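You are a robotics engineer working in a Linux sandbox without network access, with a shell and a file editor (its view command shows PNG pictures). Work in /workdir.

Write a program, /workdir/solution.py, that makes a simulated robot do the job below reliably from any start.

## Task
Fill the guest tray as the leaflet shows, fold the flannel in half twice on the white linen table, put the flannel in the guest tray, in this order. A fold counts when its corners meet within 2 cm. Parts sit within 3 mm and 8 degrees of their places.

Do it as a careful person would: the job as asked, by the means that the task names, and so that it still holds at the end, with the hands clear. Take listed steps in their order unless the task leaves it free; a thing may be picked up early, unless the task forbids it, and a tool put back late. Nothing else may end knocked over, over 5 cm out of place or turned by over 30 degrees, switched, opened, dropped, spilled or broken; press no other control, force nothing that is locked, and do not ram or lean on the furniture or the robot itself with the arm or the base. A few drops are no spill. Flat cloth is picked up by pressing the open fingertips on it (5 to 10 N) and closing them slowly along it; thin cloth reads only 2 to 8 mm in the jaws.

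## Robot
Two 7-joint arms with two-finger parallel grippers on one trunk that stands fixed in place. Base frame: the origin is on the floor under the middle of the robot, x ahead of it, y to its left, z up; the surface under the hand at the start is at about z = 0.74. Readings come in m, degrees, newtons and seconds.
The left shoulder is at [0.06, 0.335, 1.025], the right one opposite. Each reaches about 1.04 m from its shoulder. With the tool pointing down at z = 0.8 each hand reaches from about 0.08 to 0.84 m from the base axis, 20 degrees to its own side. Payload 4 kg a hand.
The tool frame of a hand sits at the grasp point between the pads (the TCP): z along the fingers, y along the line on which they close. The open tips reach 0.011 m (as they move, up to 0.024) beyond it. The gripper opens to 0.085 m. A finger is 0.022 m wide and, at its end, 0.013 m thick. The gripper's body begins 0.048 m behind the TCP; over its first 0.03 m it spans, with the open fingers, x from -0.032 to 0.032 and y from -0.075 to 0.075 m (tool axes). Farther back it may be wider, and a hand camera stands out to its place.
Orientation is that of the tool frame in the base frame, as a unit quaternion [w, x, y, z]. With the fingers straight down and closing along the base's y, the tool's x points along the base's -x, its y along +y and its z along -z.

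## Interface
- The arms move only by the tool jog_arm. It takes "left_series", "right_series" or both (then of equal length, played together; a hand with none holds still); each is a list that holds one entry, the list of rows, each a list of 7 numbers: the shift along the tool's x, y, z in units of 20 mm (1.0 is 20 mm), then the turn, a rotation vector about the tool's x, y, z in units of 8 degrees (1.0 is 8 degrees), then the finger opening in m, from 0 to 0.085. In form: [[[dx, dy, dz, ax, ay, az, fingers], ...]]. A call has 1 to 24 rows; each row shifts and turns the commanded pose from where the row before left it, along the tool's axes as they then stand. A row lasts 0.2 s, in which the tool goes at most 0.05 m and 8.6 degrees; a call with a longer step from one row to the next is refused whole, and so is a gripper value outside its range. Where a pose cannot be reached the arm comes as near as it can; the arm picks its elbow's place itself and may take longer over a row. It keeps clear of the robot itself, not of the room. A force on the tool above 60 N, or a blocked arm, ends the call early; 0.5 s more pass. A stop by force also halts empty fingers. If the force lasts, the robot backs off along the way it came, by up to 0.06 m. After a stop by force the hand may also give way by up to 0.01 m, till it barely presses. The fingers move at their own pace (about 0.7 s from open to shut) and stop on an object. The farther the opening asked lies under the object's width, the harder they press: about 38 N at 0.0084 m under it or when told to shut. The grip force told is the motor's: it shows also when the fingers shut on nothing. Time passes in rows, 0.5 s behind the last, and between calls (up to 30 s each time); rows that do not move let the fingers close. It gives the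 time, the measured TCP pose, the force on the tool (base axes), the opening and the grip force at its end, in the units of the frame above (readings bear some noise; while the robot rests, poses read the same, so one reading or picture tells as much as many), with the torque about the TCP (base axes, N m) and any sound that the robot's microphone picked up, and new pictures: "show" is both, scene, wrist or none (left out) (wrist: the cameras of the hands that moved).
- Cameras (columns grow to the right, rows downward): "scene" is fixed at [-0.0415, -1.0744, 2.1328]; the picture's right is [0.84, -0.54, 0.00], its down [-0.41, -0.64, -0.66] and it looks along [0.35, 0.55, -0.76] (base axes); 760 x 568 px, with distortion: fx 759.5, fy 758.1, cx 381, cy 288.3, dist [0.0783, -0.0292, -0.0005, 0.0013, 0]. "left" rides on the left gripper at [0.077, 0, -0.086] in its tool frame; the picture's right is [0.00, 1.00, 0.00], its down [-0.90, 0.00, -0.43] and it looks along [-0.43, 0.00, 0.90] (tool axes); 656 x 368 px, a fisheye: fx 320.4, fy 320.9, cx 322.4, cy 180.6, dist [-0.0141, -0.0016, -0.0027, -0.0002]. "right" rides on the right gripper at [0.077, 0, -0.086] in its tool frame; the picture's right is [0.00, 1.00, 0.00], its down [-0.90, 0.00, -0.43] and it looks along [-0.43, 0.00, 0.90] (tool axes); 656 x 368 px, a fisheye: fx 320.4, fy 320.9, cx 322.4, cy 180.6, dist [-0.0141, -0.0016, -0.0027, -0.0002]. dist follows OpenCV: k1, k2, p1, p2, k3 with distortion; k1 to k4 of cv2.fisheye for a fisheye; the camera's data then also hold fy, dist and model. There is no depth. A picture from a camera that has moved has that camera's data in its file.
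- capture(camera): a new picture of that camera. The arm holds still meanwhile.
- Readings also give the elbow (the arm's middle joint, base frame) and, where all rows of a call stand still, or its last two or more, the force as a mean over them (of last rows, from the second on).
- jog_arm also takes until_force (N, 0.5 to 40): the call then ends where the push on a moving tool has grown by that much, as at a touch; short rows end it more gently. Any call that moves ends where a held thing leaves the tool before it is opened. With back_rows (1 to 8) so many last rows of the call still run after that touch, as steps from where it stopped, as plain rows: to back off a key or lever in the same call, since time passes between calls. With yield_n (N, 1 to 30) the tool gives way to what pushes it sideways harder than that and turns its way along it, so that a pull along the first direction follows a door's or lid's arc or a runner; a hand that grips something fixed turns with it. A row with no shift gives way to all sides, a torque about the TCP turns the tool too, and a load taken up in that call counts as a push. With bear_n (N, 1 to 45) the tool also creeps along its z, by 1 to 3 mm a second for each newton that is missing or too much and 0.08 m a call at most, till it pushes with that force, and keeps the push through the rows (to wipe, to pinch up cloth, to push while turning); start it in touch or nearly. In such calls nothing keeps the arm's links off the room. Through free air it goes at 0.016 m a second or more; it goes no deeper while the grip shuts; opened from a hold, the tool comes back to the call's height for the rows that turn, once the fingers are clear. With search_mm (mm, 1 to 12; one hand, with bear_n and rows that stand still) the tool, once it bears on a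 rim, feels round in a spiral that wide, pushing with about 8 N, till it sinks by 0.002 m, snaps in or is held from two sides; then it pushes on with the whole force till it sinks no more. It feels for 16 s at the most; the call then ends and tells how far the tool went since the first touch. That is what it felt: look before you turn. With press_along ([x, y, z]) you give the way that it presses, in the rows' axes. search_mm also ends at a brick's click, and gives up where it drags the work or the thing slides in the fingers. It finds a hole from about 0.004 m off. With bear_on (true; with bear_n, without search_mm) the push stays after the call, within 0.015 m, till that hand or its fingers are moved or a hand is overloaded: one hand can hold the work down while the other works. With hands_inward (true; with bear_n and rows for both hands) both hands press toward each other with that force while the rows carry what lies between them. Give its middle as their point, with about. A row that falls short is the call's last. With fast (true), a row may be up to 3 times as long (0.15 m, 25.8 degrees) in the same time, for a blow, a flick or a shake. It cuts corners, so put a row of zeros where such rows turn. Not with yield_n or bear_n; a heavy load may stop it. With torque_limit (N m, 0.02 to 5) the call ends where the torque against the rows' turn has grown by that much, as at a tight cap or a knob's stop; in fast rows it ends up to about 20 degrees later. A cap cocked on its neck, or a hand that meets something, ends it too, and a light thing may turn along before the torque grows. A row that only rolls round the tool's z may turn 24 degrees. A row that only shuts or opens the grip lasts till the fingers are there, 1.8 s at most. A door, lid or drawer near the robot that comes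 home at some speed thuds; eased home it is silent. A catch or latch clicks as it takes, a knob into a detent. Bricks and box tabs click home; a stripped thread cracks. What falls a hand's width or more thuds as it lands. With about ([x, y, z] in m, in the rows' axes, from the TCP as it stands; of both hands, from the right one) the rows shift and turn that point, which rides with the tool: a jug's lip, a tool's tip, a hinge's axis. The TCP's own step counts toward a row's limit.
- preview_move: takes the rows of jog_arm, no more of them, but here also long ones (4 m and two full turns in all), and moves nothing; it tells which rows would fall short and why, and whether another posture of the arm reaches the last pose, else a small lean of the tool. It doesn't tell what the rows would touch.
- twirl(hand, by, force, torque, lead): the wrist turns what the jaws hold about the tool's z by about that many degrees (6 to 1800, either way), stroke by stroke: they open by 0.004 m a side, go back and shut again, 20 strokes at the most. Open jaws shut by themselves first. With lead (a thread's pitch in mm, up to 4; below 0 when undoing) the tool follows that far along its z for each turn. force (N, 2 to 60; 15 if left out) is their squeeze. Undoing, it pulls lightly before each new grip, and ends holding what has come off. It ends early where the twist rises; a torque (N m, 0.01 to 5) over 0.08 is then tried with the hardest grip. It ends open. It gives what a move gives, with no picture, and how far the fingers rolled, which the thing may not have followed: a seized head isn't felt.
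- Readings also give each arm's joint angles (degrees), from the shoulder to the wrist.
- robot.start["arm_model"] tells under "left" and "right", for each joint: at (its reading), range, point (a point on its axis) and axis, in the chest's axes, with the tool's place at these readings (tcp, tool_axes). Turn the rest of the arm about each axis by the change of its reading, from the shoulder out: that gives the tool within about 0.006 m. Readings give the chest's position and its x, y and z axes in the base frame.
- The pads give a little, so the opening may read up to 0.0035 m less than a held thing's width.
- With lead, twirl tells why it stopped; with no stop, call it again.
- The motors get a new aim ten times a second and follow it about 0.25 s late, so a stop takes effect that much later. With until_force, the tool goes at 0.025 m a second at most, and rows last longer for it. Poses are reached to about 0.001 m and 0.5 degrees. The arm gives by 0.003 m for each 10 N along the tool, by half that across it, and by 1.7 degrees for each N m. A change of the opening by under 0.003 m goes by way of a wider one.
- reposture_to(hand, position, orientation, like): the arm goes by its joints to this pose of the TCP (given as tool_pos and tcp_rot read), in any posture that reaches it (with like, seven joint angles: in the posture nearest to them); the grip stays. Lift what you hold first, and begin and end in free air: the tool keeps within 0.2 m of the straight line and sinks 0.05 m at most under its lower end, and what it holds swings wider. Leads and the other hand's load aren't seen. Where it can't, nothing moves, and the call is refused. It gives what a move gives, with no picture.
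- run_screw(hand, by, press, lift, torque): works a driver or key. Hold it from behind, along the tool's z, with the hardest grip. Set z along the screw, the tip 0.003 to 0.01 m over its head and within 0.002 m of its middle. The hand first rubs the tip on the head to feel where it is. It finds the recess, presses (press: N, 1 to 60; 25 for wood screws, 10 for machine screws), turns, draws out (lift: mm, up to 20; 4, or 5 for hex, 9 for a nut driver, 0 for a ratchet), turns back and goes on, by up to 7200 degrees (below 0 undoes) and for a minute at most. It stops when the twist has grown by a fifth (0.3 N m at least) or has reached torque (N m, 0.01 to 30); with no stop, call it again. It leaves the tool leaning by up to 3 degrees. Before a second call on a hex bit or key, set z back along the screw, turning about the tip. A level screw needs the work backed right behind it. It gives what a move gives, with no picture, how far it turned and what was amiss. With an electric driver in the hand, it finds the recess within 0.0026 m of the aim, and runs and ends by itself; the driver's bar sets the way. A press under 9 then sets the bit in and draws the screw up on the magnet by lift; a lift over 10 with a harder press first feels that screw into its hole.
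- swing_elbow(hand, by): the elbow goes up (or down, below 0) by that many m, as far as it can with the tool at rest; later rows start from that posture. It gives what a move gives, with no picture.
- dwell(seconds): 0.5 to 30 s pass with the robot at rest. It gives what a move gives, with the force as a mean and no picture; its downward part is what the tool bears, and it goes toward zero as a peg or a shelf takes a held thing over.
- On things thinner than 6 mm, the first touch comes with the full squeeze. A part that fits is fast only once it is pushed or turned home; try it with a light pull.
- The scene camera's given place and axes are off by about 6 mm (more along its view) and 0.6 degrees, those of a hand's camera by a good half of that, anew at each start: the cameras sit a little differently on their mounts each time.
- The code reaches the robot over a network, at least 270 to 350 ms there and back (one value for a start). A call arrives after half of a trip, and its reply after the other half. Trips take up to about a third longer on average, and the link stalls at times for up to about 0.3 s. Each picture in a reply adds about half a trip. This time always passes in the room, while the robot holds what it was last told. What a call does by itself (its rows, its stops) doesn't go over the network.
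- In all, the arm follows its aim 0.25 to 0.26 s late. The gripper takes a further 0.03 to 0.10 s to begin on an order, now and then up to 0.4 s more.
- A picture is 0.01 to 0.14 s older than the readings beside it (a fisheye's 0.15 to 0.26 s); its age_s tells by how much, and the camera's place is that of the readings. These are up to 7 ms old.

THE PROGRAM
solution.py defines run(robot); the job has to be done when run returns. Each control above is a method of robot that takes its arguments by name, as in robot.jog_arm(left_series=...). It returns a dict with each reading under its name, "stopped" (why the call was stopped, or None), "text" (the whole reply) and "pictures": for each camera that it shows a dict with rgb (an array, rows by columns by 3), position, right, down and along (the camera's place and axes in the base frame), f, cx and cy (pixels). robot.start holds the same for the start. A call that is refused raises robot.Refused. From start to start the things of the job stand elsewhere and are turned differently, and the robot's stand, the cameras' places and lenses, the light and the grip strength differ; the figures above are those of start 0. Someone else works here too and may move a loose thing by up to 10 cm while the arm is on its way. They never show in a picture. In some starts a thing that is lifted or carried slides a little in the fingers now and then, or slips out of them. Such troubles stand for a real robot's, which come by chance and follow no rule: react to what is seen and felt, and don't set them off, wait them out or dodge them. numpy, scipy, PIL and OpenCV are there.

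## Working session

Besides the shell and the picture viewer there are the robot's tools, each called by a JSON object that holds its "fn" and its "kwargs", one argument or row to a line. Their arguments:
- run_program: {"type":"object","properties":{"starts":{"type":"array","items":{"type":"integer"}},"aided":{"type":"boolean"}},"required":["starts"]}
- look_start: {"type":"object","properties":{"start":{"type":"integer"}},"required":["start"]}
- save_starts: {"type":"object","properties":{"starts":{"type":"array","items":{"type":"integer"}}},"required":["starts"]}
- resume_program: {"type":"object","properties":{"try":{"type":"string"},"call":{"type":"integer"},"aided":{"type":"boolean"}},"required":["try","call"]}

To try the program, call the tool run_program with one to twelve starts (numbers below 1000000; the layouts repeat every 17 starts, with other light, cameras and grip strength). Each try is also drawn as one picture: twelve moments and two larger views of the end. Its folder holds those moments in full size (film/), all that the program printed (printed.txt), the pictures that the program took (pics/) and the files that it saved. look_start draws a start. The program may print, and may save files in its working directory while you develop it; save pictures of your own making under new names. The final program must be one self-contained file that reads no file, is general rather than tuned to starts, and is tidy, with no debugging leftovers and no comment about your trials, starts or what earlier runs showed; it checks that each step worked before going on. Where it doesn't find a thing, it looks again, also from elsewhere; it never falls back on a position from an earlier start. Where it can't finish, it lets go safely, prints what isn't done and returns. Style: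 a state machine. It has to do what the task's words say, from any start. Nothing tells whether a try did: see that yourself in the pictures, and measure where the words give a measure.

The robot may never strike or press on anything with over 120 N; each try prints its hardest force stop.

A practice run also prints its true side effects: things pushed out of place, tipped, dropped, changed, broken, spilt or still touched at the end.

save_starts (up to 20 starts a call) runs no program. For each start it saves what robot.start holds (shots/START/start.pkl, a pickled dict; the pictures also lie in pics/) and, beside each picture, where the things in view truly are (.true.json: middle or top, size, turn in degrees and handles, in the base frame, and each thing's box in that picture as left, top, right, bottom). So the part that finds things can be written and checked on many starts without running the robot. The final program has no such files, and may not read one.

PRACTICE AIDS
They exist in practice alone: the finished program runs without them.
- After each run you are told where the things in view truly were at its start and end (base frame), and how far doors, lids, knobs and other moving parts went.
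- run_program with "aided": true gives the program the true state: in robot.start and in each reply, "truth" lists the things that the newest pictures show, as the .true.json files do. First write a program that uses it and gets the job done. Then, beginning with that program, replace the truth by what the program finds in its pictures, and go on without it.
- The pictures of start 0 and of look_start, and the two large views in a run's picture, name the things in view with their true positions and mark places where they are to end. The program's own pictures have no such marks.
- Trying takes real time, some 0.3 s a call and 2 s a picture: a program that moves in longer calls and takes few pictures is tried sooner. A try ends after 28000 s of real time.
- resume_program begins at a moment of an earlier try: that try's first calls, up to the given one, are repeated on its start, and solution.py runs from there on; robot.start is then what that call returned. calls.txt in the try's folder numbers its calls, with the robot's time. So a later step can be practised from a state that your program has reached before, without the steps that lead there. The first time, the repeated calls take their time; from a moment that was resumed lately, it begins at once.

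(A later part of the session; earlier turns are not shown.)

```bash
cd /workdir && cat dev/p5_cloth.py dev/p6_scene.py dev/p7_motion.py
```

```text
# ---------------------------------------------------------------------------
# Seeing the flannel
# ---------------------------------------------------------------------------

FLANNEL, LAYER = 0.267, 0.0033
# The outline after each number of folds: its near, right, far and left side, their play, and how ragged it may be.
OUTLINES = [((0.263, 0.263, 0.263, 0.263), 0.011, 0.012), ((0.266, 0.13, 0.269, 0.13), (0.014, 0.009, 0.014, 0.009), 0.012),
            ((0.139, 0.138, 0.148, 0.138), 0.016, 0.017)]
HEM_INSET = 0.018             # the fingers take a hem this far from its corners


def flannel_outline(views, region, others, height):
    """The flannel's outline on the plane at `height`, anticlockwise; None if it isn't seen.

    `others` are clouds that are not part of it and may hide it.
    """
    sheet = Sheet(*region, 0.0015)
    least, hits = np.full(sheet.xy.shape[:2], np.inf), False
    for view in views:
        pixels = view.project(sheet.points(height))
        seen = view.sees(pixels, view.clear & (view.coloured("yellow") | ~view.silhouette(others, 2)))
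        tones = view.sample(view.tones, pixels)
        least = np.where(seen, np.minimum(least, tones[..., 2] / (tones[..., 0] + 0.1)), least)
        hits = hits | seen & view.sees(pixels, view.coloured("yellow"))
    least[np.isinf(least)] = 0
    if np.sum(hits) * sheet.cell ** 2 < 0.004:
        return None
    mask = (least > 0.55 * np.median(least[hits])).astype(np.uint8)
    _, labels = cv2.connectedComponents(cv2.morphologyEx(mask, cv2.MORPH_OPEN, np.ones((3, 3), np.uint8)))
    patch = labels == np.argmax(np.bincount(labels[hits], labels[hits] > 0))
    cells = max(cv2.findContours(patch.astype(np.uint8), cv2.RETR_EXTERNAL, cv2.CHAIN_APPROX_NONE)[0], key=len)[:, 0]
    line = sheet.xy[cells[:, 1], cells[:, 0]]
    return line if cv2.contourArea(line.astype(np.float32), oriented=True) > 0 else line[::-1]


def leftward(vector):
    """The unit vector a quarter turn to the left of a vector in the plane."""
    return unit(vector[..., ::-1] * [-1, 1])


def nearest_hem(outline):
    """The corners (right and left) at the ends of the stretch that looks most like a hem facing the robot."""
    back, ahead = (unit(np.roll(outline, shift, axis=0) - outline) for shift in (18, -18))
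    angles = np.degrees(np.arccos(np.sum(back * ahead, axis=1)))
    hull = cv2.convexHull(outline.astype(np.float32), returnPoints=False)[:, 0]
    corners = [i for i in hull if angles[i] <= min(angles[j] for j in hull
                                                   if np.linalg.norm(outline[i] - outline[j]) < 0.03)]

    def price(right, left):
        chord = outline[right] - outline[left]
        stretch = np.roll(outline, -left, axis=0)[:(right - left) % len(outline) + 1]
        bulge = np.abs((stretch - outline[left]) @ leftward(chord)).max()
        return ((max(angles[right], 90) + max(angles[left], 90)) / 40 + bulge / 0.02
                + abs(np.linalg.norm(chord) - FLANNEL) / 0.04 + (azimuth(leftward(chord)) / 50) ** 2)

    right, left = min(permutations(corners, 2), key=lambda pair: price(*pair))
    return {"right": outline[right], "left": outline[left]}


def hem_spot(outline, corner, along, inward):
    """The point of a hem next to its corner at which a fingertip just inside of it is well on the flannel."""
    local = (outline - corner) @ np.array([along, inward]).T
    for inset in np.arange(HEM_INSET, 0.05, 0.002):
        offsets = local[np.abs(local[:, 0] - inset) < 0.004, 1]
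        spot = corner + inset * along + np.median(offsets[offsets < offsets.min() + 0.008]) * inward
        pad = spot - PAD_HALF * along + (HEM.bite + 0.006) * inward
        if cv2.pointPolygonTest(outline.astype(np.float32), tuple(pad), True) > 0.004:
            break
    return spot


def within(outline, point, margin):
    """The place nearest to `point` that lies `margin` inside the outline, or as deep in it as any."""
    places = Sheet(outline.min(0), outline.max(0), 0.005).xy.reshape(-1, 2)
    depths = np.array([cv2.pointPolygonTest(outline.astype(np.float32), tuple(place), True) for place in places])
    places = places[depths >= min(margin, depths.max())]
    return places[np.argmin(np.linalg.norm(places - point, axis=1))]


class Quad:
    """The four straight sides that fit an outline: near, right, far and left, as the robot sees them."""

    def __init__(self, outline):
        corners = cv2.boxPoints(cv2.minAreaRect(outline.astype(np.float32))).astype(float)
        corners = corners[np.argsort([azimuth(corner - corners.mean(0)) for corner in corners])]
        corners = np.roll(corners, -np.argmin((corners + np.roll(corners, -1, axis=0))[:, 0]), axis=0)
        for _ in range(3):
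            normals = leftward(np.roll(corners, -1, axis=0) - corners)
            side_of = np.argmin(np.abs(np.einsum("nsk,sk->ns", outline[:, None] - corners, normals)), axis=1)
            lines = [cv2.fitLine(np.vstack([outline[side_of == s], corners[s], corners[(s + 1) % 4]]).astype(np.float32)
                                 * 1000, cv2.DIST_HUBER, 0, 0.01, 0.01)[:, 0] for s in range(4)]
            lines = [np.cross([x / 1000, y / 1000, 1], [dx, dy, 0]) for dx, dy, x, y in lines]
            meetings = np.cross(np.roll(lines, 1, axis=0), lines)
            corners = meetings[:, :2] / meetings[:, 2:]
        self.corners = corners          # near left, near right, far right, far left
        self.centre = corners.mean(0)
        self.sides = np.linalg.norm(np.roll(corners, -1, axis=0) - corners, axis=1)
        self.yaw = azimuth(corners[2] + corners[3] - corners[0] - corners[1])
        self.raggedness = max(abs(cv2.pointPolygonTest(corners.astype(np.float32), tuple(point), True))
                              for point in outline)

    def shows(self, folds):
        """Whether this is the outline of the flannel lying flat with so many neat folds."""
        sides, play, raggedness = OUTLINES[folds]
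        return bool(np.all(np.abs(self.sides - sides) < play) and self.raggedness < raggedness)


# ---------------------------------------------------------------------------
# What is known of the table
# ---------------------------------------------------------------------------

class Setback(Exception):
    """A step did not turn out as it should."""


class Scene:
    """The places of the table's edge, the tray, the parts and the flannel, kept up to date from views."""

    def __init__(self):
        self.edge = None
        self.tray = None
        self.flannel = None
        self.steps = leaflet_steps()
        self.parts = {part.name: part for step in self.steps for part in step}

    def seats(self, part):
        """The poses in which a part is in its place; the lid and the soap go by what holds them."""
        seat = self.tray * Pose(part.seat, rot("z", 90))
        holder = self.holder(part)
        if holder:
            seat = seat.shifted((holder.pose.p - self.tray(holder.seat)) * [1, 1, 0] * (0.5 if part.drop else 1))
        return [seat, seat * Pose(R=rot("z", 180))] if part.oblong else [seat]

    def holder(self, part):
        return next((other for other in self.parts.values()
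                     if other.seat[:2] == part.seat[:2] and other.seat[2] < part.seat[2] and self.seated(other)), None)

    def seated(self, part):
        """Whether the part is known to be in its place; all but the soap are guided there by their seats."""
        def fits(seat):
            miss = part.pose(part.middle) - seat(part.middle)
            return (np.linalg.norm(miss[:2]) < (0.0025 if part.drop else 0.005) and abs(miss[2]) < 0.004
                    and (part.pose.angle_to(seat) if part.oblong else part.pose.lean) < 7)

        return part.pose is not None and any(map(fits, self.seats(part)))

    def waiting(self):
        """The parts that are not in their places."""
        return [part for part in self.parts.values() if not self.seated(part)]

    def covered(self, part):
        """Whether another part lies on this one."""
        offsets = [other.pose(other.middle) - part.pose(part.middle) for other in self.parts.values() if other.pose]
        return any(np.linalg.norm(offset[:2]) < 0.025 and offset[2] > 0.005 for offset in offsets)

    def stops(self, part):
        """Free points at which a part can be set down for a while: in the compartment, and the nearest on the table."""
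        taken = [other.pose(other.middle)[:2] for other in self.parts.values() if other.pose and other is not part]
        taken += [] if self.flannel is None else list(self.flannel)
        spots = [on_table((self.edge + x, y)) for x, y in product((0.1, 0.18, 0.26), np.arange(-0.56, 0.0, 0.07))]
        spots = sorted((spot for spot in spots if not self.over_tray(spot, 0.06)),
                       key=lambda spot: np.linalg.norm(spot - part.pose.p))
        return [spot for spot in [self.tray(COMPARTMENT)] + spots
                if all(np.linalg.norm(spot[:2] - xy) > 0.085 for xy in taken)][:5]

    def over_tray(self, point, margin=0.0):
        return bool(np.all(np.abs(self.tray.inverse()(point)[:2]) < TRAY_HALF + margin))

    def in_compartment(self, places):
        """Whether all the places lie within the walls of the flannel's compartment."""
        local = self.tray.inverse()([on_table(xy) for xy in places]) - COMPARTMENT
        return bool(np.all(np.abs(local[:, :2]) < WALL))

    def clouds(self):
        """The bodies of the parts whose places are known."""
        return [part.pose(cloud) for part in self.parts.values() if part.pose for cloud in part.bodies]

    def before(self, views, part, pose):
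        """The bodies of the other parts that may hide a part at `pose` in the views."""
        def nearer(other):
            return any(np.linalg.norm(other.pose(other.middle) - view.pose.p) < np.linalg.norm(pose(part.middle) - view.pose.p)
                       for view in views)

        return [other.pose(cloud) for other in self.parts.values() if other.pose and other is not part and nearer(other)
                for cloud in other.bodies]

    def clutter(self, moving=None):
        clutter = Clutter(self.edge)
        for offset, prism in TRAY_PRISMS:
            clutter.add(self.tray * Pose(offset), [prism], 0.002 if prism.wall else 0.008)
        for part in self.parts.values():
            if part.pose and part is not moving:
                clutter.add(part.pose, part.prisms, 0.008 if moving and part is self.holder(moving) else 0.0)
        return clutter

    def move_tray(self, pose):
        """Notes a new pose of the tray; what is in it has gone along."""
        for part in self.parts.values():
            if self.tray and part.pose and self.over_tray(part.pose.p):
                part.pose = pose * self.tray.inverse() * part.pose
        self.tray = pose

    def find_tray(self, views):
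        guesses = spot_tray(views)
        if self.tray and guesses:
            guesses = [min(guesses, key=self.tray.angle_to)]
        matches = [fit(views, TRAY_EDGES, guess, TURNING, (14, 8, 4)) for guess in guesses]
        if not matches:
            raise Setback("the tray is not in sight")
        self.move_tray(max(matches, key=lambda match: match.share).pose)

    def check_tray(self, views, others=()):
        """Fits the tray anew; the others are what may hide it besides the parts."""
        match = fit(views, TRAY_EDGES, self.tray, TURNING, (8, 4, 2.5, 2), self.clouds() + list(others))
        if match.share < 0.55 and match.count > 30:
            raise Setback("the tray is not where it was")
        if match.count > 120:
            self.move_tray(match.pose)

    def check_part(self, views, part):
        """Fits a part anew near its known place and tells whether it is there."""
        match = confirm(views, part, part.pose, self.before(views, part, part.pose))
        part.pose = match.pose if match else part.pose
        return match is not None

    def region(self):
        """The corners of the part of the table that things may get to."""
        return np.array([(self.edge, WORKSPACE[0][1]), (self.edge + 0.66, self.tray.p[1] + 0.4)])

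    def find_standing(self, views, part):
        """Looks for a part that stands on the table, and notes its pose if there is no doubt about it."""
        part.pose = None
        spots = spot_part(views, part, 0, 0.0, self.region(), self.clouds() + [self.tray(TRAY_BODY)])
        matches = [confirm(views, part, spot, self.before(views, part, spot)) for spot in spots if not self.over_tray(spot.p)]
        best = max(filter(None, matches), key=lambda match: match.share, default=None)
        part.pose = best.pose if best and best.share > 0.6 else None

    def sightings(self, views, part, region):
        """The poses, of any kind, in which the part shows in the region: the likeliest first, and one for each place."""
        part.pose, options = None, []
        tray = self.tray(TRAY_BODY)[:, :2]
        on_tray = np.array([np.maximum(region[0], tray.min(0)), np.minimum(region[1], tray.max(0))])
        supports = {0.0: region}
        if np.all(on_tray[1] > on_tray[0]):
            supports.update(dict.fromkeys((TRAY_FLOOR, TRAY_DECK, part.seat[2]), on_tray))
        for rest, height in product(part.rests, supports):
            others = (self.clouds() if part.white else []) + ([] if height else [self.tray(TRAY_BODY)])
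            for spot in spot_part(views, part, rest, height, supports[height], others):
                for play, bonus in ((0.0, 0.08), (RISING, 0.04), (TIPPING, 0.0)):
                    match = confirm(views, part, spot, self.before(views, part, spot), play)
                    if match and match.share > 0.55:
                        options.append((match.share + bonus + 0.08 * (match.pose.lean < 45), match.pose))
        poses = []
        for _, pose in sorted(options, key=first_of, reverse=True):
            if all(np.linalg.norm(pose(part.middle) - other(part.middle)) > 0.05 for other in poses):
                poses.append(pose)
        return poses

    def find_flannel(self, views, height=LAYER):
        """Notes the flannel's outline on the table and tells whether it is seen."""
        region = ((self.edge + 0.01, WORKSPACE[0][1]), (self.edge + 0.5, WORKSPACE[1][1]))
        outline = flannel_outline(views, region, self.clouds() + [self.tray(TRAY_BODY)], height)
        self.flannel = self.flannel if outline is None else outline
        return outline is not None


# ---------------------------------------------------------------------------
# Moving
# ---------------------------------------------------------------------------

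PARK = {hand: Pose((0.42, 0.5 * side, 1.02), pointing(0)) for hand, side in SIDE.items()}


class Arms:
    """The robot's controls, in terms of poses."""

    def __init__(self, robot):
        self.robot, self.reply = robot, robot.start
        self.cameras = {hand: Camera() for hand in SIDE}
        self.opening = {hand: min(WIDE, self.gap(hand)) for hand in SIDE}

    def tool(self, hand):
        w, x, y, z = self.reply[f"{hand}_tcp_rot"]
        return Pose(self.reply[f"{hand}_tool_pos"], Rotation.from_quat([x, y, z, w]).as_matrix())

    def gap(self, hand):
        return self.reply[f"{hand}_finger_gap"]

    def joints(self, hand):
        return self.reply[f"{hand}_joint angles"]

    def view(self, hand):
        return View(self.reply["pictures"][hand], self.cameras[hand], self.tool(hand), self.gap(hand))

    def wrench(self, hand):
        return np.array([self.reply[f"{hand}_contact_force"], self.reply[f"{hand}_wrist_torque"]])

    def call(self, control, **arguments):
        try:
            self.reply = getattr(self.robot, control)(**arguments)
        except self.robot.Refused as refusal:
            raise Setback(f"{control} was refused: {refusal}") from None

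    def follow(self, ways, step=0.04, still=0, look=False, **options):
        """Moves the hands together through their waypoints and tells whether they got to the end.

        A waypoint is a pose, or a pose and the opening to have on the way to it.
        """
        poses = {hand: self.tool(hand) for hand in ways}
        rows = {hand: [] for hand in ways}
        for points in zip(*ways.values()):
            legs = {}
            for hand, point in zip(ways, points):
                goal, opening = point if isinstance(point, tuple) else (point, self.opening[hand])
                legs[hand] = (goal.p - poses[hand].p, Rotation.from_matrix(poses[hand].R.T @ goal.R).as_rotvec())
                self.opening[hand] = opening
            count = max(1, *(int(np.ceil(max(np.linalg.norm(shift) / step, np.linalg.norm(turn) / np.radians(8))))
                             for shift, turn in legs.values()))
            for (hand, (shift, turn)), _ in product(legs.items(), range(count)):
                local = np.r_[poses[hand].R.T @ shift, turn] / count
                poses[hand] = poses[hand] * nudge(local)
                rows[hand].append(([*(local[:3] / 0.02), *(np.degrees(local[3:]) / 8), self.opening[hand]], poses[hand]))
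        for hand in ways:
            rows[hand] += [([0] * 6 + [self.opening[hand]], poses[hand])] * max(still, 3 * look)
        total = len(rows[hand])
        calls = np.array_split(np.arange(total), -(-total // 24))
        for call in calls:
            series = {f"{hand}_series": [[[float(v) for v in rows[hand][i][0]] for i in call]] for hand in ways}
            if look and call is calls[-1]:
                series["show"] = "wrist"
            aims = {hand: rows[hand][call[-1]][1] for hand in ways}
            self.call("jog_arm", **series, **options)
            astray = any(np.linalg.norm(self.tool(hand).p - aim.p) > 0.012 or self.tool(hand).angle_to(aim) > 4
                         for hand, aim in aims.items())
            if self.reply["stopped"] or (astray and "bear_n" not in options):
                return False
        return True

    def move(self, ways, **options):
        if not self.follow(ways, **options):
            raise Setback(self.reply["stopped"] or "an arm fell short")

    def touch(self, hand, goal, force=3.0, step=0.01):
        """Moves slowly towards `goal` and tells whether something was met on the way."""
        return not self.follow({hand: [goal]}, step=step, until_force=force)

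    def grip(self, hand, opening, still=2, look=False):
        self.follow({hand: [(self.tool(hand), opening)]}, still=still, look=look)

    def bear(self, hand, force, way):
        """Lowers the hand, by `way` or so, till it bears down with `force`."""
        tool = self.tool(hand)
        self.move({hand: [tool]}, still=3 + int(way / 0.003), bear_n=force, press_along=(-tool.R[2]).tolist())

    def way_to(self, hand, goal, floor=0.0):
        """Waypoints to `goal` that keep the TCP at the height `floor` or above on the way."""
        start = self.tool(hand)
        high = [pose.raised(max(0.0, floor - pose.p[2])) for pose in (start, goal)]
        q = self.joints(hand)
        way = sweep(hand, *high, wrist_roll=q[6] + q[4] * np.cos(np.radians(q[5])))
        return high[:1] * bool(floor > start.p[2]) + way + [goal] * bool(floor > goal.p[2])

    def travel(self, goals, floor=CRUISE + 0.035, opening=None, look=False):
        """Takes the hands to their goals through free air, mending an arm's posture if need be."""
        ways = {hand: self.way_to(hand, goal, floor) for hand, goal in goals.items()}
        length = max(map(len, ways.values()))
        ways = {hand: [(pose, self.opening[hand] if opening is None else opening)
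                       for pose in way + way[-1:] * (length - len(way))] for hand, way in ways.items()}
        arrived = self.follow(ways, look=look)
        if self.reply["stopped"]:
            raise Setback(self.reply["stopped"])
        if any([self.mend_posture(hand, goal, floor, arrived) for hand, goal in goals.items()]) or not arrived:
            self.follow({hand: [goal] for hand, goal in goals.items()}, still=2)
            self.move({hand: [goal] for hand, goal in goals.items()}, look=look)

    def poised(self, hand):
        """Whether the elbow is up and no joint is wound near to its end."""
        return bool(np.all(np.abs(self.joints(hand)) < (110, 180, 65, 180, 125, 180, 165)))

    def mend_posture(self, hand, goal, floor, arrived):
        """Raises a drooping elbow and unwinds a twisted arm; tells whether the arm was moved."""
        if arrived and self.poised(hand):
            return False
        self.call("swing_elbow", hand=hand, by=0.4)
        self.grip(hand, self.opening[hand], still=3)
        if self.poised(hand) and (arrived or self.follow({hand: self.way_to(hand, goal, floor)})):
            return True
        high = goal.raised(max(0.0, floor + 0.05 - goal.p[2]))
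        self.follow({hand: [self.tool(hand).raised(max(0.0, floor + 0.05 - self.tool(hand).p[2]))]})
        x, y, z, w = Rotation.from_matrix(high.R).as_quat()
        self.call("reposture_to", hand=hand, position=high.p.tolist(), orientation=[w, x, y, z],
                  like=posture(hand, high)[0].tolist())
        return True
```

```bash
cd /workdir && cat dev/p8_job.py
```

```text
# ---------------------------------------------------------------------------
# The job
# ---------------------------------------------------------------------------

State = Enum("State", "SURVEY SEARCH CHOOSE PICK PLACE INSPECT ASSESS SPREAD UNFOLD FOLD_ONCE FOLD_AGAIN SLIDE STOW "
                      "PUT_BACK LET_GO FINISH DONE")

# Where both hands look first (place, facing, slant), and where the right one looks for parts.
OVERVIEW = [{"right": ((0.62, -0.16), 90, 0), "left": ((0.62, 0.26), -90, 0)},
            {"right": ((0.62, -0.42), 90, -5), "left": ((0.56, 0.15), 0, 0)}]
LOOKOUTS = [((0.62, -0.16), 90, 0), ((0.62, -0.42), 90, -5), ((0.78, -0.35), 0, 15),
            ((0.5, -0.52), -80, 0), ((0.52, -0.42), 0, 0), ((0.58, -0.12), 10, 0)]
RIM_ROUNDING = 0.0035         # a part that rests on the rim of its seat has sunk by less than this
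SQUEEZE = 0.009               # the fingers are told to close this much more than a part is wide
SLIP = 0.035                  # a part may have slid down in the fingers by this much


class Looking:
    """Finds things and keeps the scene up to date."""

    def __init__(self, robot):
        self.arms, self.scene = Arms(robot), Scene()

    def look_from(self, goals):
        self.arms.travel(goals, opening=WIDE, look=True)
        return [self.arms.view(hand) for hand in goals]

    def overlook(self, outlooks):
        return self.look_from({hand: gaze(on_table(xy), facing, 0.44, slant)
                               for hand, (xy, facing, slant) in outlooks.items()})

    def park(self, hand):
        if np.linalg.norm(self.arms.tool(hand).p - PARK[hand].p) > 0.02:
            self.arms.travel({hand: PARK[hand]})

    def withdraw(self, hand):
        """Opens a hand that is down among the things and takes it straight up."""
        arms = self.arms
        if arms.tool(hand).p[2] < CRUISE:
            arms.follow({hand: [arms.tool(hand).raised(0.004)]})
            arms.grip(hand, min(WIDE, arms.gap(hand) + 0.02))
            arms.follow({hand: [arms.tool(hand).raised(0.12)]})

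    def look_down(self, target, distance):
        """A view from as straight over the target as either hand gets."""
        def price(option):
            hand, turn, slant = option
            return strain(hand, pose(*option)) + abs(turn) / 200 + slant / 10 - SIDE[hand] * target[1]

        def pose(hand, turn, slant):
            return gaze(target, azimuth(target - shoulder(hand)) + turn, distance, slant)

        best = min(product(SIDE, range(-60, 61, 30), (0, 10, 20, 30)), key=price)
        self.park(OTHER[best[0]])
        return self.look_from({best[0]: pose(*best)})

    def see_tray(self):
        """Makes sure of the tray's place."""
        scene = self.scene
        views = self.look_down(scene.tray.p, 0.36)
        try:
            scene.check_tray(views)
        except Setback:
            scene.find_tray(views + self.overlook(OVERVIEW[0]))
            scene.check_tray(self.look_down(scene.tray.p, 0.36))

    def look_round(self, target, hand=None):
        """Close views of the target from three sides, as far as the hand gets there."""
        hand = hand or ("left" if target[1] > 0.1 else "right")
        radial, views = azimuth(target - shoulder(hand)), []
        self.park(OTHER[hand])
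        for turn, slant in ((-70, -20), (0, 20), (70, -20)):
            options = {gaze(target, radial + (turn + t) * SIDE[hand], 0.28, s): abs(t) / 100 + abs(s - slant) / 30
                       for t in range(-40, 41, 20) for s in range(-20, 41, 10)}
            best = min(options, key=lambda tool: strain(hand, tool) + options[tool])
            if np.isfinite(strain(hand, best)):
                views += self.look_from({hand: best})
        return views

    def look_over(self, hand):
        """Views all over the hand's side of the table."""
        self.park(OTHER[hand])
        return [view for (x, y), facing, slant in LOOKOUTS
                for view in self.overlook({hand: ((x, -SIDE[hand] * y), -SIDE[hand] * facing, slant)})]

    def survey(self):
        """Finds the table's edge, the tray and the flannel, and calibrates the cameras on the tray."""
        scene = self.scene = Scene()
        self.arms.cameras = {hand: Camera() for hand in SIDE}
        views = [view for outlooks in OVERVIEW for view in self.overlook(outlooks)]
        scene.find_tray(views)
        for hand in SIDE:
            views += self.look_round(scene.tray((0.02, 0.0, 0.02)), hand)
        views += self.overlook({"right": LOOKOUTS[4]})
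        scene.edge = find_table_edge(views)
        for camera in self.arms.cameras.values():
            match = fit([view for view in views if view.camera is camera], TRAY_EDGES, scene.tray,
                        TURNING + RISING / 20, (20, 14, 8, 5, 3, 2, 2), calibrate=True)
            if match.share < 0.7 or scene.edge is None:
                raise Setback("the pictures of the tray do not agree")
        scene.move_tray(match.pose)
        scene.find_flannel(views[:4])
        return State.SEARCH

    def search(self):
        """Finds all the parts that are not in their places."""
        scene = self.scene
        self.see_tray()
        views, waiting = self.look_over("right"), scene.waiting()
        for part in waiting:
            if not (part.pose and scene.check_part(views, part)):
                scene.find_standing(views, part)
        for part in waiting:
            if not (part.pose or self.track_down(views, part) or self.track_down(self.look_over("left"), part)):
                raise Setback(f"the {part.name} is not in sight")
        return State.CHOOSE if len(waiting) == len(scene.parts) else State.INSPECT

    def track_down(self, views, part):
        """Takes a close look wherever the part seems to be in the views, and tells whether it was found."""
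        for guess in self.scene.sightings(views, part, self.scene.region())[:3]:
            place = guess(part.middle)
            poses = self.scene.sightings(self.look_round(place), part, place[:2] + [[-0.07], [0.07]])
            if poses:
                part.pose = poses[0]
                return True
        return False


class Filling(Looking):
    """The steps that bring the parts to their seats."""

    part = carry = hold = source = None

    def plan(self, part):
        """The next carry for a part: to its seat or, if it has fallen or is hard to get there, to a stop."""
        scene, source, clutter = self.scene, part.pose, self.scene.clutter(part)
        hands = SIDE if scene.over_tray(source.p) or source.p[1] > scene.tray.p[1] else ["right"]
        if source.lean > 35:
            return plan_turn(hands, part, scene.stops(part), clutter)
        direct = plan_carry(hands, part, source, scene.seats(part), clutter) if source.lean < 5 else None
        if direct and direct.price < 3:
            return direct
        for stop in scene.stops(part):
            goals = [Pose(stop, rot("z", scene.tray.yaw + yaw)) for yaw in ((90, -90) if part.oblong else (0,))]
            first = plan_carry(hands, part, source, goals, clutter)
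            second = first and plan_carry(SIDE, part, first.goal, scene.seats(part), clutter)
            if second and (direct is None or max(first.price, second.price) + 1 < direct.price):
                return first
        return direct

    def choose(self):
        """Takes up the leaflet's first step that is not done; of the bottles, the one that goes farthest comes first."""
        scene, waiting = self.scene, [part.name for part in self.scene.waiting()]
        step = next(filter(None, ([part for part in step if part.name in waiting] for step in scene.steps)), None)
        if not step:
            return State.INSPECT
        self.part = max(step, key=lambda part: (scene.over_tray(part.pose.p),
                                                np.linalg.norm(scene.tray(part.seat) - shoulder("right"))))
        self.carry = self.plan(self.part)
        if self.carry is None:
            raise Setback(f"there is no way to take the {self.part.name}")
        return State.PICK

    def pick(self):
        """Looks at the part once more, takes it and lifts it."""
        arms, part, carry = self.arms, self.part, self.carry
        hand, planned = carry.hand, part.pose
        self.park(OTHER[hand])
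        if not self.scene.check_part(self.look_from({hand: aloft(carry.pick, part, planned)}), part):
            part.pose = None
            raise Setback(f"the {part.name} is not where it was")
        if np.linalg.norm(part.pose.p - planned.p) > 0.006 or part.pose.angle_to(planned) > 5:
            return State.CHOOSE
        self.hold, self.source = carry.pick.inverse() * planned, part.pose
        tool, part.pose = self.tool_for(self.source), None
        arms.move({hand: [(aloft(tool, part, self.source), carry.width + PICK_PLAY)]})
        if arms.touch(hand, tool):
            raise Setback(f"the fingers met something on the way to the {part.name}")
        arms.move({hand: [tool]})
        arms.grip(hand, max(0.0, carry.width - SQUEEZE))
        if not self.holding():
            raise Setback(f"the fingers did not close on the {part.name}")
        arms.move({hand: [aloft(tool, part, self.source)]})
        return State.PLACE

    def tool_for(self, pose):
        """The tool's pose that gives the held part this pose."""
        return pose * self.hold.inverse()

    def holding(self):
        return max(0.001, self.carry.width - 0.007) < self.arms.gap(self.carry.hand) < self.carry.width + 0.004

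    def place(self):
        """Carries the part to its goal, puts it there and looks whether it stays."""
        arms, scene, part, carry = self.arms, self.scene, self.part, self.carry
        hand, goal = carry.hand, scene.tray.inverse() * carry.goal
        final = np.linalg.norm(goal.p - part.seat) < 0.01
        arms.travel({hand: aloft(carry.place, part, carry.goal)}, look=True)
        if not self.holding():
            raise Setback(f"the {part.name} has left the fingers")
        view = arms.view(hand)
        scene.check_tray([view], [(view.tool * self.hold)(cloud) for cloud in part.bodies])
        goal = scene.tray * goal
        if final and not part.drop:
            trusted = self.insert(goal)
        else:
            trusted = True
            self.set_down(goal, part.drop * final)
        self.release(goal)
        view = arms.view(hand)
        part.pose = goal
        scene.check_tray([view])
        if trusted and scene.check_part([view], part) and (scene.seated(part) or not final):
            return State.CHOOSE
        part.pose = None
        return State.SEARCH

    def lower(self, tool):
        """Lowers the held part towards the tool pose and tells whether it met something just short of that."""
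        if self.arms.touch(self.carry.hand, tool.raised(SLIP)):
            raise Setback(f"something is in the way of the {self.part.name}")
        return self.arms.touch(self.carry.hand, tool, step=0.005)

    def set_down(self, pose, drop=0.0):
        """Lowers the held part till it stands at `pose`, or hangs `drop` over it."""
        tool = self.tool_for(pose)
        if not self.lower(tool.raised(0.01)):
            self.arms.touch(self.carry.hand, tool.raised(drop or -0.003), step=0.003)

    def insert(self, seat):
        """Sets the held part into its seat and tells whether it was felt to sink in.

        Where it lands on the rim, the torque tells which way to shift.
        """
        arms, hand, depth, tool = self.arms, self.carry.hand, self.part.depth, self.tool_for(seat)
        rim, shift = tool.p[2] + depth, np.zeros(3)
        if self.lower(tool.raised(depth + 0.008)):
            rim = arms.tool(hand).p[2]
        for _ in range(3):
            tool = tool.raised(rim + 0.007 - tool.p[2])
            arms.move({hand: [tool, tool.shifted(shift)]}, still=1)
            tool, idle = tool.shifted(shift), arms.wrench(hand)
            arms.bear(hand, 7, depth + 0.007)
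            now = arms.tool(hand)
            if now.p[2] < rim - RIM_ROUNDING:
                return True
            force, torque = arms.wrench(hand) - idle
            torque -= np.cross((now * self.hold).p - now.p, force)
            rim, shift = max(rim, now.p[2]), 0.0015 * unit(np.cross(torque, UP))
        return False

    def release(self, pose):
        """Lets go of the part, which stands at `pose`, and looks down at it."""
        arms, hand = self.arms, self.carry.hand
        tool = arms.tool(hand)
        arms.move({hand: [tool.raised(0.002), (tool.raised(0.002), self.carry.width + PLACE_PLAY)]}, still=2)
        arms.move({hand: [tool.raised(0.04), aloft(tool, self.part, pose)]}, step=0.02)
        arms.grip(hand, WIDE, look=True)

    def put_back(self):
        """Returns the part, if it is still held, to where it was taken from."""
        if self.holding():
            self.arms.travel({self.carry.hand: aloft(self.tool_for(self.source), self.part, self.source)})
            self.set_down(self.source)
            self.release(self.source)
        return State.LET_GO
```

```bash
cd /workdir && cat dev/p9_flannel.py
```

```text
# Ways for one hand with the flannel: the fingertips' distance from where the way is counted, their height
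# and the opening.  They count from the strip's end that stays, and from the middle of the tray's compartment.
ONTO_END = ((-0.205, 0.032, 0), (-0.188, 0.061, 0), (-0.16, 0.08, 0), (-0.133, 0.086, 0),
            (-0.104, 0.082, 0), (-0.074, 0.064, 0), (-0.056, 0.041, 0), (-0.048, 0.022, 0))
OFF_END = ((-0.048, 0.022, 0.024), (-0.048, 0.022, 0.024), (-0.041, 0.022, 0.036), (0.027, 0.028, 0.036), (0.027, 0.072, 0.036))
OVER_WALL = ((-0.19, 0.026, 0), (-0.17, 0.042, 0), (-0.14, 0.054, 0), (-0.08, 0.054, 0))
INTO_TRAY = ((-0.04, 0.046, 0), (0.0, 0.039, 0), (0.046, 0.034, 0),
             (0.046, 0.034, 0.035), (0.056, 0.034, 0.05), (0.072, 0.05, 0.06), (0.072, 0.11, 0.06))
RUN_UP = 0.162                # the crease lies this far from the compartment's middle when it is taken up
HANGING = 0.36                # from this height of the fingertips the flannel hangs free
CAUGHT = 0.0012               # shut fingers that stand wider than this have flannel between them
# The second fold shifts the strip's layers against each other.  To share that out, the first fold lays its hem
# SHEAR away from the tray and OVERLAP beyond the other hem, and the second lays its end SKEW nearer to the robot.
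SHEAR, OVERLAP, SKEW = 0.013, 0.001, 0.002


class Folding(Looking):
    """The steps that spread the flannel, fold it and put it into the tray."""

    quad, folds, spreads, holders, hanging, stowed = None, 0, 0, (), False, False

    def look_across(self, target):
        """A view from each side of the target, as far as the hands get there."""
        goals = {}
        for hand, side in SIDE.items():
            options = {(turn, slant): gaze(target - 0.03 * heading((turn - 90) * side), (turn - 90) * side, 0.4, slant)
                       for turn in (0, 15, 30, 45) for slant in (20, 30, 40, 50)}
            best = options[min(options, key=lambda key: strain(hand, options[key]) + sum(key) / 40)]
            goals[hand] = best if np.isfinite(strain(hand, best)) else PARK[hand]
        return self.look_from(goals)

    def see_flannel(self):
        """Looks at the flannel, again if it lay off the middle of the pictures, and all over if it is gone."""
        scene, height = self.scene, LAYER * (2 if self.folds else 1)
        for _ in range(4):
            if scene.flannel is not None:
                target = on_table(scene.flannel.mean(0))
                views = self.look_down(target, 0.28) if self.folds == 2 else self.look_across(target)
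                if scene.find_flannel(views, height + TRAY_FLOOR * scene.over_tray(target)):
                    if np.linalg.norm(scene.flannel.mean(0) - target[:2]) < (0.025 if self.folds == 2 else 0.05):
                        return
                    continue
            if not any(scene.find_flannel(self.overlook(outlooks), height) for outlooks in OVERVIEW):
                break
        raise Setback("the flannel is not in sight")

    def assess(self):
        """Picks the step that the flannel's shape and place call for."""
        self.see_flannel()
        self.quad = Quad(self.scene.flannel)
        if self.quad.shows(0):
            self.folds = 0
            return State.FOLD_ONCE
        if not self.quad.shows(self.folds):
            return State.UNFOLD if self.folds else State.SPREAD
        if self.folds == 1:
            return State.FOLD_AGAIN
        if self.scene.in_compartment(self.scene.flannel):
            self.stowed = True
            return State.INSPECT
        return State.STOW if self.lined_up() else State.SLIDE

    # Taking and carrying a hem -----------------------------------------------

    def press_on(self, hand, first):
        """Lowers the fingertips onto the flannel, as in the pose `first`, and tells by how much they stand over that."""
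        self.arms.touch(hand, first.raised(TABLE - 0.02 - first((0, 0, tip_reach(0.0)))[2]), 2.5)
        return self.arms.tool(hand).p[2] - first.p[2]

    def rub(self, hand, way, force, **options):
        """Goes along a way with the fingertips pressed on the flannel."""
        height, tool = self.press_on(hand, way[0][0]), self.arms.tool(hand)
        self.arms.move({hand: [(tool, way[0][1])] + [(pose.raised(height), opening) for pose, opening in way]},
                       bear_n=force, press_along=(-tool.R[2]).tolist(), **options)

    def approach(self, ways):
        """Brings the hands over the starts of their ways."""
        for idle in SIDE.keys() - ways.keys():
            self.park(idle)
        opening = max(way[0][1] for way in ways.values())
        self.arms.travel({hand: way[0][0].raised(0.07) for hand, way in ways.items()}, opening=opening)
        self.arms.move({hand: [way[0][0].raised(0.04)] for hand, way in ways.items()})

    def pinch(self, ways, force):
        """Presses each hand's open fingertips on the flannel and closes them slowly along its way."""
        self.approach(ways)
        self.holders = tuple(ways)
        for hand, way in ways.items():
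            self.rub(hand, way, force, still=3)
            if self.arms.gap(hand) < CAUGHT:
                raise Setback("the fingers did not catch the flannel")

    def plan_hem(self, corners, pinch):
        """The price, the hands' ways and the azimuth into the flannel for taking a hem by its corners."""
        across, clutter = unit(corners["left"] - corners["right"]), self.scene.clutter()
        ahead = -leftward(across)
        spots = {hand: hem_spot(self.scene.flannel, corner, -SIDE[hand] * across, ahead) for hand, corner in corners.items()}
        width, price, ways = np.linalg.norm(spots["left"] - spots["right"]), 0.0, {}
        for hand, spot in spots.items():
            stance = hem_stance(hand, spot + (pinch.bite - pinch.opening / 2) * ahead, 0.0, azimuth(ahead), width, clutter, [0])
            ways[hand] = pinching(pinch, spot, azimuth(ahead), -90 * SIDE[hand], stance.tilt)
            price += stance.price
        return price, ways, azimuth(ahead)

    def fingertips(self, hand):
        return self.arms.tool(hand)((0, 0, tip_reach(0.0)))

    def held_hem(self):
        """The middle and the width of what is held."""
        first, last = (self.fingertips(self.holders[index])[:2] for index in (0, -1))
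        return (first + last) / 2, np.linalg.norm(first - last)

    def carry_hem(self, way, width, inward=0.0, **options):
        """Moves the held hem along waypoints: its middle, its height and perhaps the opening."""
        clutter, across = self.scene.clutter(), heading(inward + 90)[:2] * width / 2
        self.arms.move({hand: [(hem_stance(hand, middle + SIDE[hand] * across, height, inward, width or np.inf, clutter).tool,
                                *(opening or [0.0])) for middle, height, *opening in way]
                        for hand in self.holders}, **options)

    def drop_hem(self, middle, width, inward=0.0):
        """Opens the fingers a little and lets them go on, so that the hem rolls out flat."""
        ahead = heading(inward)[:2]
        self.carry_hem([(middle, 0.016, 0.016)], width, inward, still=1)
        self.carry_hem([(middle + on * ahead, height, 0.03) for on, height in ((0.007, 0.016), (0.045, 0.022), (0.045, 0.066))],
                       width, inward, step=0.01)

    def free_hands(self):
        """Opens the hands and lifts them; if the flannel hangs from them, it is first brought back onto the table."""
        arms = self.arms
        self.holders = tuple(hand for hand in self.holders if arms.gap(hand) > CAUGHT and not arms.opening[hand])
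        for hand in set(SIDE) - set(self.holders):
            self.withdraw(hand)
        if self.hanging and self.holders:
            try:
                self.draw_over_edge()
            except Setback:
                shift = on_table((self.scene.edge + 0.3, 0), 0.1) - self.fingertips(self.holders[0])
                arms.follow({hand: [arms.tool(hand).shifted(shift * [1, 0, 1])] for hand in self.holders})
        for hand in self.holders:
            self.withdraw(hand)
        self.holders, self.hanging = (), False

    # Spreading ---------------------------------------------------------------

    def work_site(self):
        """The y at which to spread the flannel: beside the tray, where the hands get to most easily."""
        scene, clutter, width = self.scene, self.scene.clutter(), FLANNEL - 2 * HEM_INSET
        tray = scene.tray(TRAY_BODY)
        beside = tray[tray[:, 0] < scene.edge + 0.38, 1]

        def price(y):
            start = np.array([scene.edge + 0.25, y - np.sign(y) * FLANNEL / 2])
            return (sum(hem_stance(hand, (scene.edge + x, y + side * width / 2), 0.015, 0, width, clutter).price
                        for hand, side in SIDE.items() for x in (0.05, 0.2, 0.34))
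                    + 2 * self.plan_fold(start, start + [0, np.sign(y) * FLANNEL])[0])

        return min((limit + side * (FLANNEL / 2 + gap) for limit, side in ((beside.max(), 1), (beside.min(), -1))
                    for gap in (0.05, 0.07, 0.09, 0.11)), key=price)

    def lift_hem(self, inward):
        middle, width = self.held_hem()
        self.folds = 0
        self.carry_hem([(middle, 0.03), (middle - [0.02, 0], 0.1)], width, inward, step=0.02)
        self.hanging = True

    def draw_over_edge(self):
        """Hangs the flannel in front of the table, stretches its hem if both hands hold it, and draws it over the edge."""
        arms, edge = self.arms, self.scene.edge
        middle, width = self.held_hem()
        high, low = np.array([edge + 0.03, middle[1]]), np.array([edge - 0.035, self.work_site()])
        self.scene.flannel = np.array([low + [0.2, 0]])
        rising = max(0.22, self.fingertips(self.holders[0])[2] - TABLE)
        self.carry_hem([((middle + high) / 2, rising), (high, HANGING), (low + [0.03, 0], HANGING), (low, 0.3)], width, step=0.03)
        if width:
            wide = FLANNEL - 2 * HEM_INSET + 0.006
            arms.follow({hand: [arms.tool(hand).shifted((0, side * (wide - width) / 2, 0))] for hand, side in SIDE.items()},
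                        step=0.003, until_force=2)
            if min(map(arms.gap, SIDE)) < CAUGHT:
                raise Setback("the hem has left the fingers")
            width = self.held_hem()[1] - 0.006
        end = low + [0.335 if width else 0.39, 0]
        self.carry_hem([(low, 0.065), (low + [0.055, 0], 0.034), (low + [0.2, 0], 0.024), (end, 0.016)], width, step=0.025)
        self.hanging = False
        self.drop_hem(end, width)

    def spread(self):
        """Lays the flannel out flat, by the side that looks most like a hem."""
        doubled = self.spreads and cv2.contourArea(self.scene.flannel.astype(np.float32)) < 0.75 * FLANNEL ** 2
        pinch = PLEAT if doubled else HEM
        price, ways, inward = self.plan_hem(nearest_hem(self.scene.flannel), pinch)
        if not np.isfinite(price):
            return State.UNFOLD
        self.pinch(ways, pinch.force)
        self.lift_hem(inward)
        self.draw_over_edge()
        self.spreads += 1
        return State.ASSESS

    def unfold(self):
        """Takes the top layer near its far corner with one hand, so that the flannel falls open, and lays it out."""
        far = sorted(self.quad.corners[2:], key=lambda corner: -abs(corner[1] - self.scene.tray.p[1]))
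        pinch = PLEATS[self.setbacks[State.UNFOLD] % len(PLEATS)]
        spot = within(self.scene.flannel, far[0] + 0.04 * unit(far[1] - far[0]), 0.015 + pinch.opening / 2 + FINGER)
        stances = {hand: hem_stance(hand, spot, 0.0, 0, np.inf, self.scene.clutter(), [0]) for hand in SIDE}
        hand = min(SIDE, key=lambda hand: stances[hand].price + stances[hand].tilt / 10)
        edge = spot - [pinch.bite - pinch.opening / 2, 0]
        self.pinch({hand: pinching(pinch, edge, 0, -90 * SIDE[hand], stances[hand].tilt)}, pinch.force)
        self.lift_hem(0)
        self.draw_over_edge()
        self.spreads = 1
        return State.ASSESS

    # Folding -----------------------------------------------------------------

    def fold_once(self):
        """Lays the near hem onto the far one."""
        near_left, near_right, far_right, far_left = self.quad.corners
        price, ways, _ = self.plan_hem({"left": near_left, "right": near_right}, HEM)
        if not np.isfinite(price) or abs(self.quad.centre[1] - self.work_site()) > 0.06 or abs(self.quad.yaw) > 15:
            return State.SPREAD
        self.pinch(ways, HEM.force)
        ahead = leftward(far_right - far_left)
        outward = leftward(ahead) * np.sign(self.quad.centre[1] - self.scene.tray.p[1])
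        near, far = (near_left + near_right) / 2, (far_left + far_right) / 2 + SHEAR * outward + OVERLAP * ahead
        width, inward = self.held_hem()[1], azimuth(ahead)
        self.carry_hem([(near + share * (far - near), height) for share, height in
                        ((0.114, 0.034), (0.26, 0.074), (0.49, 0.089), (0.74, 0.074), (0.88, 0.039))], width, inward, step=0.02)
        self.carry_hem([(far, 0.016)], width, inward, step=0.01)
        self.folds = 1
        self.drop_hem(far, width, inward)
        return State.ASSESS

    def strip_ends(self):
        """The middles of the outline's side next to the tray and of the opposite one."""
        corners = self.quad.corners
        return sorted((corners[[0, 3]].mean(0), corners[[1, 2]].mean(0)), key=lambda end: abs(end[1] - self.scene.tray.p[1]))

    def plan_fold(self, start, end):
        """The price, hand and ways for laying the strip's end at `start` onto that at `end`."""
        clutter, towards, options = self.scene.clutter(), azimuth(end - start), []
        for hand, tilt in product(SIDE, (0, 15)):
            ways = [pinching(END, start, towards, away(towards), tilt)]
            ways += [drawing(way, end - [SKEW, 0], towards, away(towards), tilt) for way in (ONTO_END, OFF_END)]
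            options.append((tilt / 15 + way_price(hand, ways[0], clutter) + way_price(hand, ways[2], clutter), hand, ways))
        return min(options, key=first_of)

    def fold_again(self):
        """Lays the strip's end that is next to the tray onto its other end."""
        start, end = self.strip_ends()
        _, hand, (pinch, over, off) = self.plan_fold(start, end)
        self.pinch({hand: pinch}, END.force)
        self.arms.move({hand: over}, step=0.02)
        self.scene.flannel, self.folds = np.array([end + (start - end) / 4]), 2
        self.arms.move({hand: off}, step=0.01)
        return State.ASSESS

    # Putting it into the tray ------------------------------------------------

    def across_tray(self):
        """The azimuth that leads from the flannel's side square into the tray."""
        return self.scene.tray.yaw - 90 * np.sign(self.scene.tray.inverse()(on_table(self.quad.centre))[1])

    def lined_up(self):
        """Whether the folded flannel lies so that a straight tow takes it into the compartment."""
        crease, ends = self.strip_ends()
        way = self.scene.tray(COMPARTMENT)[:2] - crease
        return (abs(np.linalg.norm(way) - RUN_UP) < 0.012 and abs(wrap(azimuth(way) - azimuth(crease - ends))) < 7
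                and abs(wrap(azimuth(way) - self.across_tray())) < 20)

    def plan_stow(self, crease, towards):
        """The price, hand and ways for taking the flannel by its crease, which faces `towards`, and towing it in."""
        middle, clutter, options = self.scene.tray(COMPARTMENT)[:2], self.scene.clutter(), []
        entry = azimuth(middle - crease)
        for hand, tilt in product(SIDE, (0, 10)):
            pinch = pinching(BACK, crease, towards + 180, away(towards + 180), tilt)
            over = [(pose.raised(FLANNEL / 4 * heading(tilt)[1]), 0.0) for pose, _ in drawing(OVER_WALL, middle, entry, away(entry), tilt, 0)]
            price = (tilt / 10 + SIDE[hand] * heading(entry)[1] / 4 + way_price(hand, pinch, clutter)
                     + max(strain(hand, pose) for pose, _ in over))
            for lean in (0, -10, -20, -30):
                into = drawing(INTO_TRAY, middle, entry, away(entry), tilt, lean)
                options.append((price - lean / 20 + way_price(hand, into, clutter), hand, (pinch, over, into)))
        return min(options, key=first_of)

    def berth(self):
        """Where the folded flannel's middle is to be slid, and the azimuth that its crease is to face."""
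        scene, (crease, ends) = self.scene, self.strip_ends()
        middle, length = scene.tray(COMPARTMENT)[:2], np.linalg.norm(crease - ends)
        if scene.in_compartment([self.quad.centre]):
            return middle, azimuth(crease - ends) + wrap(scene.tray.yaw - azimuth(crease - ends), 90)

        def place(turn):
            return middle - (RUN_UP + length / 2) * heading(self.across_tray() + turn)[:2], self.across_tray() + turn

        def price(turn):
            centre, towards = place(turn)
            return (abs(turn) / 5 + max(0.0, scene.edge + 0.115 - centre[0]) / 0.005
                    + self.plan_stow(centre + length / 2 * heading(towards)[:2], towards)[0])

        return place(min(range(-15, 16, 5), key=price))

    def slide(self):
        """Presses on the folded flannel and slides it in front of the compartment or, once in there, to its middle."""
        self.see_tray()
        (crease, ends), clutter, goal = self.strip_ends(), self.scene.clutter(), self.berth()
        ways = {(hand, tilt): [(leaning(xy, 0.0, towards, 0, away(goal[1]), tilt), 0.06)
                               for xy, towards in ((self.quad.centre, azimuth(crease - ends)), goal)]
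                for hand, tilt in product(SIDE, (0, 10, 20))}
        hand, tilt = min(ways, key=lambda key: key[1] / 10 + way_price(key[0], ways[key], clutter))
        self.approach({hand: ways[hand, tilt]})
        self.rub(hand, ways[hand, tilt], 4, step=0.01, still=2)
        self.scene.flannel = np.array([goal[0]])
        self.arms.move({hand: [self.arms.tool(hand).raised(0.06)]})
        return State.ASSESS

    def stow(self):
        """Takes the folded flannel by its crease and tows it over the tray's wall into the compartment."""
        arms, (crease, ends) = self.arms, self.strip_ends()
        _, hand, (pinch, over, into) = self.plan_stow(crease, azimuth(crease - ends))
        self.pinch({hand: pinch}, BACK.force)
        if not arms.follow({hand: over}, step=0.012, until_force=2):
            arms.move({hand: [arms.tool(hand).raised(0.025), over[-1][0].raised(0.025)]}, step=0.012)
        self.scene.flannel = np.array([self.scene.tray(COMPARTMENT)[:2]])
        arms.move({hand: into}, step=0.012)
        return State.ASSESS


# The states from which a stage of the job is taken up anew after a setback, and how often states may come round.
RESUMES = {State.SURVEY: State.SURVEY, State.SEARCH: State.SEARCH, State.INSPECT: State.SEARCH, State.ASSESS: State.ASSESS}
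LIMITS = {State.SURVEY: 3, State.SEARCH: 14, State.CHOOSE: 40, State.ASSESS: 32, State.LET_GO: 24}


class Job(Filling, Folding):
    """The state machine: each state is a method that gives the next state or raises a Setback."""

    resume = State.SURVEY

    def __init__(self, robot):
        super().__init__(robot)
        self.visits, self.setbacks = Counter(), Counter()

    def run(self, state=State.SURVEY):
        while state is not State.DONE:
            self.visits[state] += 1
            self.resume = RESUMES.get(state, self.resume)
            if self.visits[state] > LIMITS.get(state, np.inf):
                state = State.FINISH
            try:
                state = getattr(self, state.name.lower())()
            except Setback as setback:
                print(f"{state.name}: {setback}")
                self.setbacks[state] += 1
                state = {State.PLACE: State.PUT_BACK, State.FINISH: State.DONE}.get(state, State.LET_GO)

    def inspect(self):
        """Looks whether the parts that were put into the tray are still in their places."""
        scene = self.scene
        views = self.look_round(scene.tray((0.09, 0.0, 0.03)))
        scene.check_tray(views)
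        for part in scene.parts.values():
            if scene.seated(part) and not scene.covered(part) and not scene.check_part(views, part):
                part.pose = None
        if scene.waiting():
            return State.CHOOSE if all(part.pose for part in scene.waiting()) else State.SEARCH
        return State.FINISH if self.stowed else State.ASSESS

    def let_go(self):
        self.free_hands()
        return self.resume

    def finish(self):
        """Tells what is not done and takes the hands clear."""
        undone = [f"the {part.name} is not in its place" for part in self.scene.waiting()]
        undone += ["the flannel is not folded twice"] * (self.folds < 2) + ["the flannel is not in the tray"] * (not self.stowed)
        print("Not done: " + "; ".join(undone) if undone else "The job is done.")
        for hand in SIDE:
            self.park(hand)
        return State.DONE


def run(robot):
    Job(robot).run()
```

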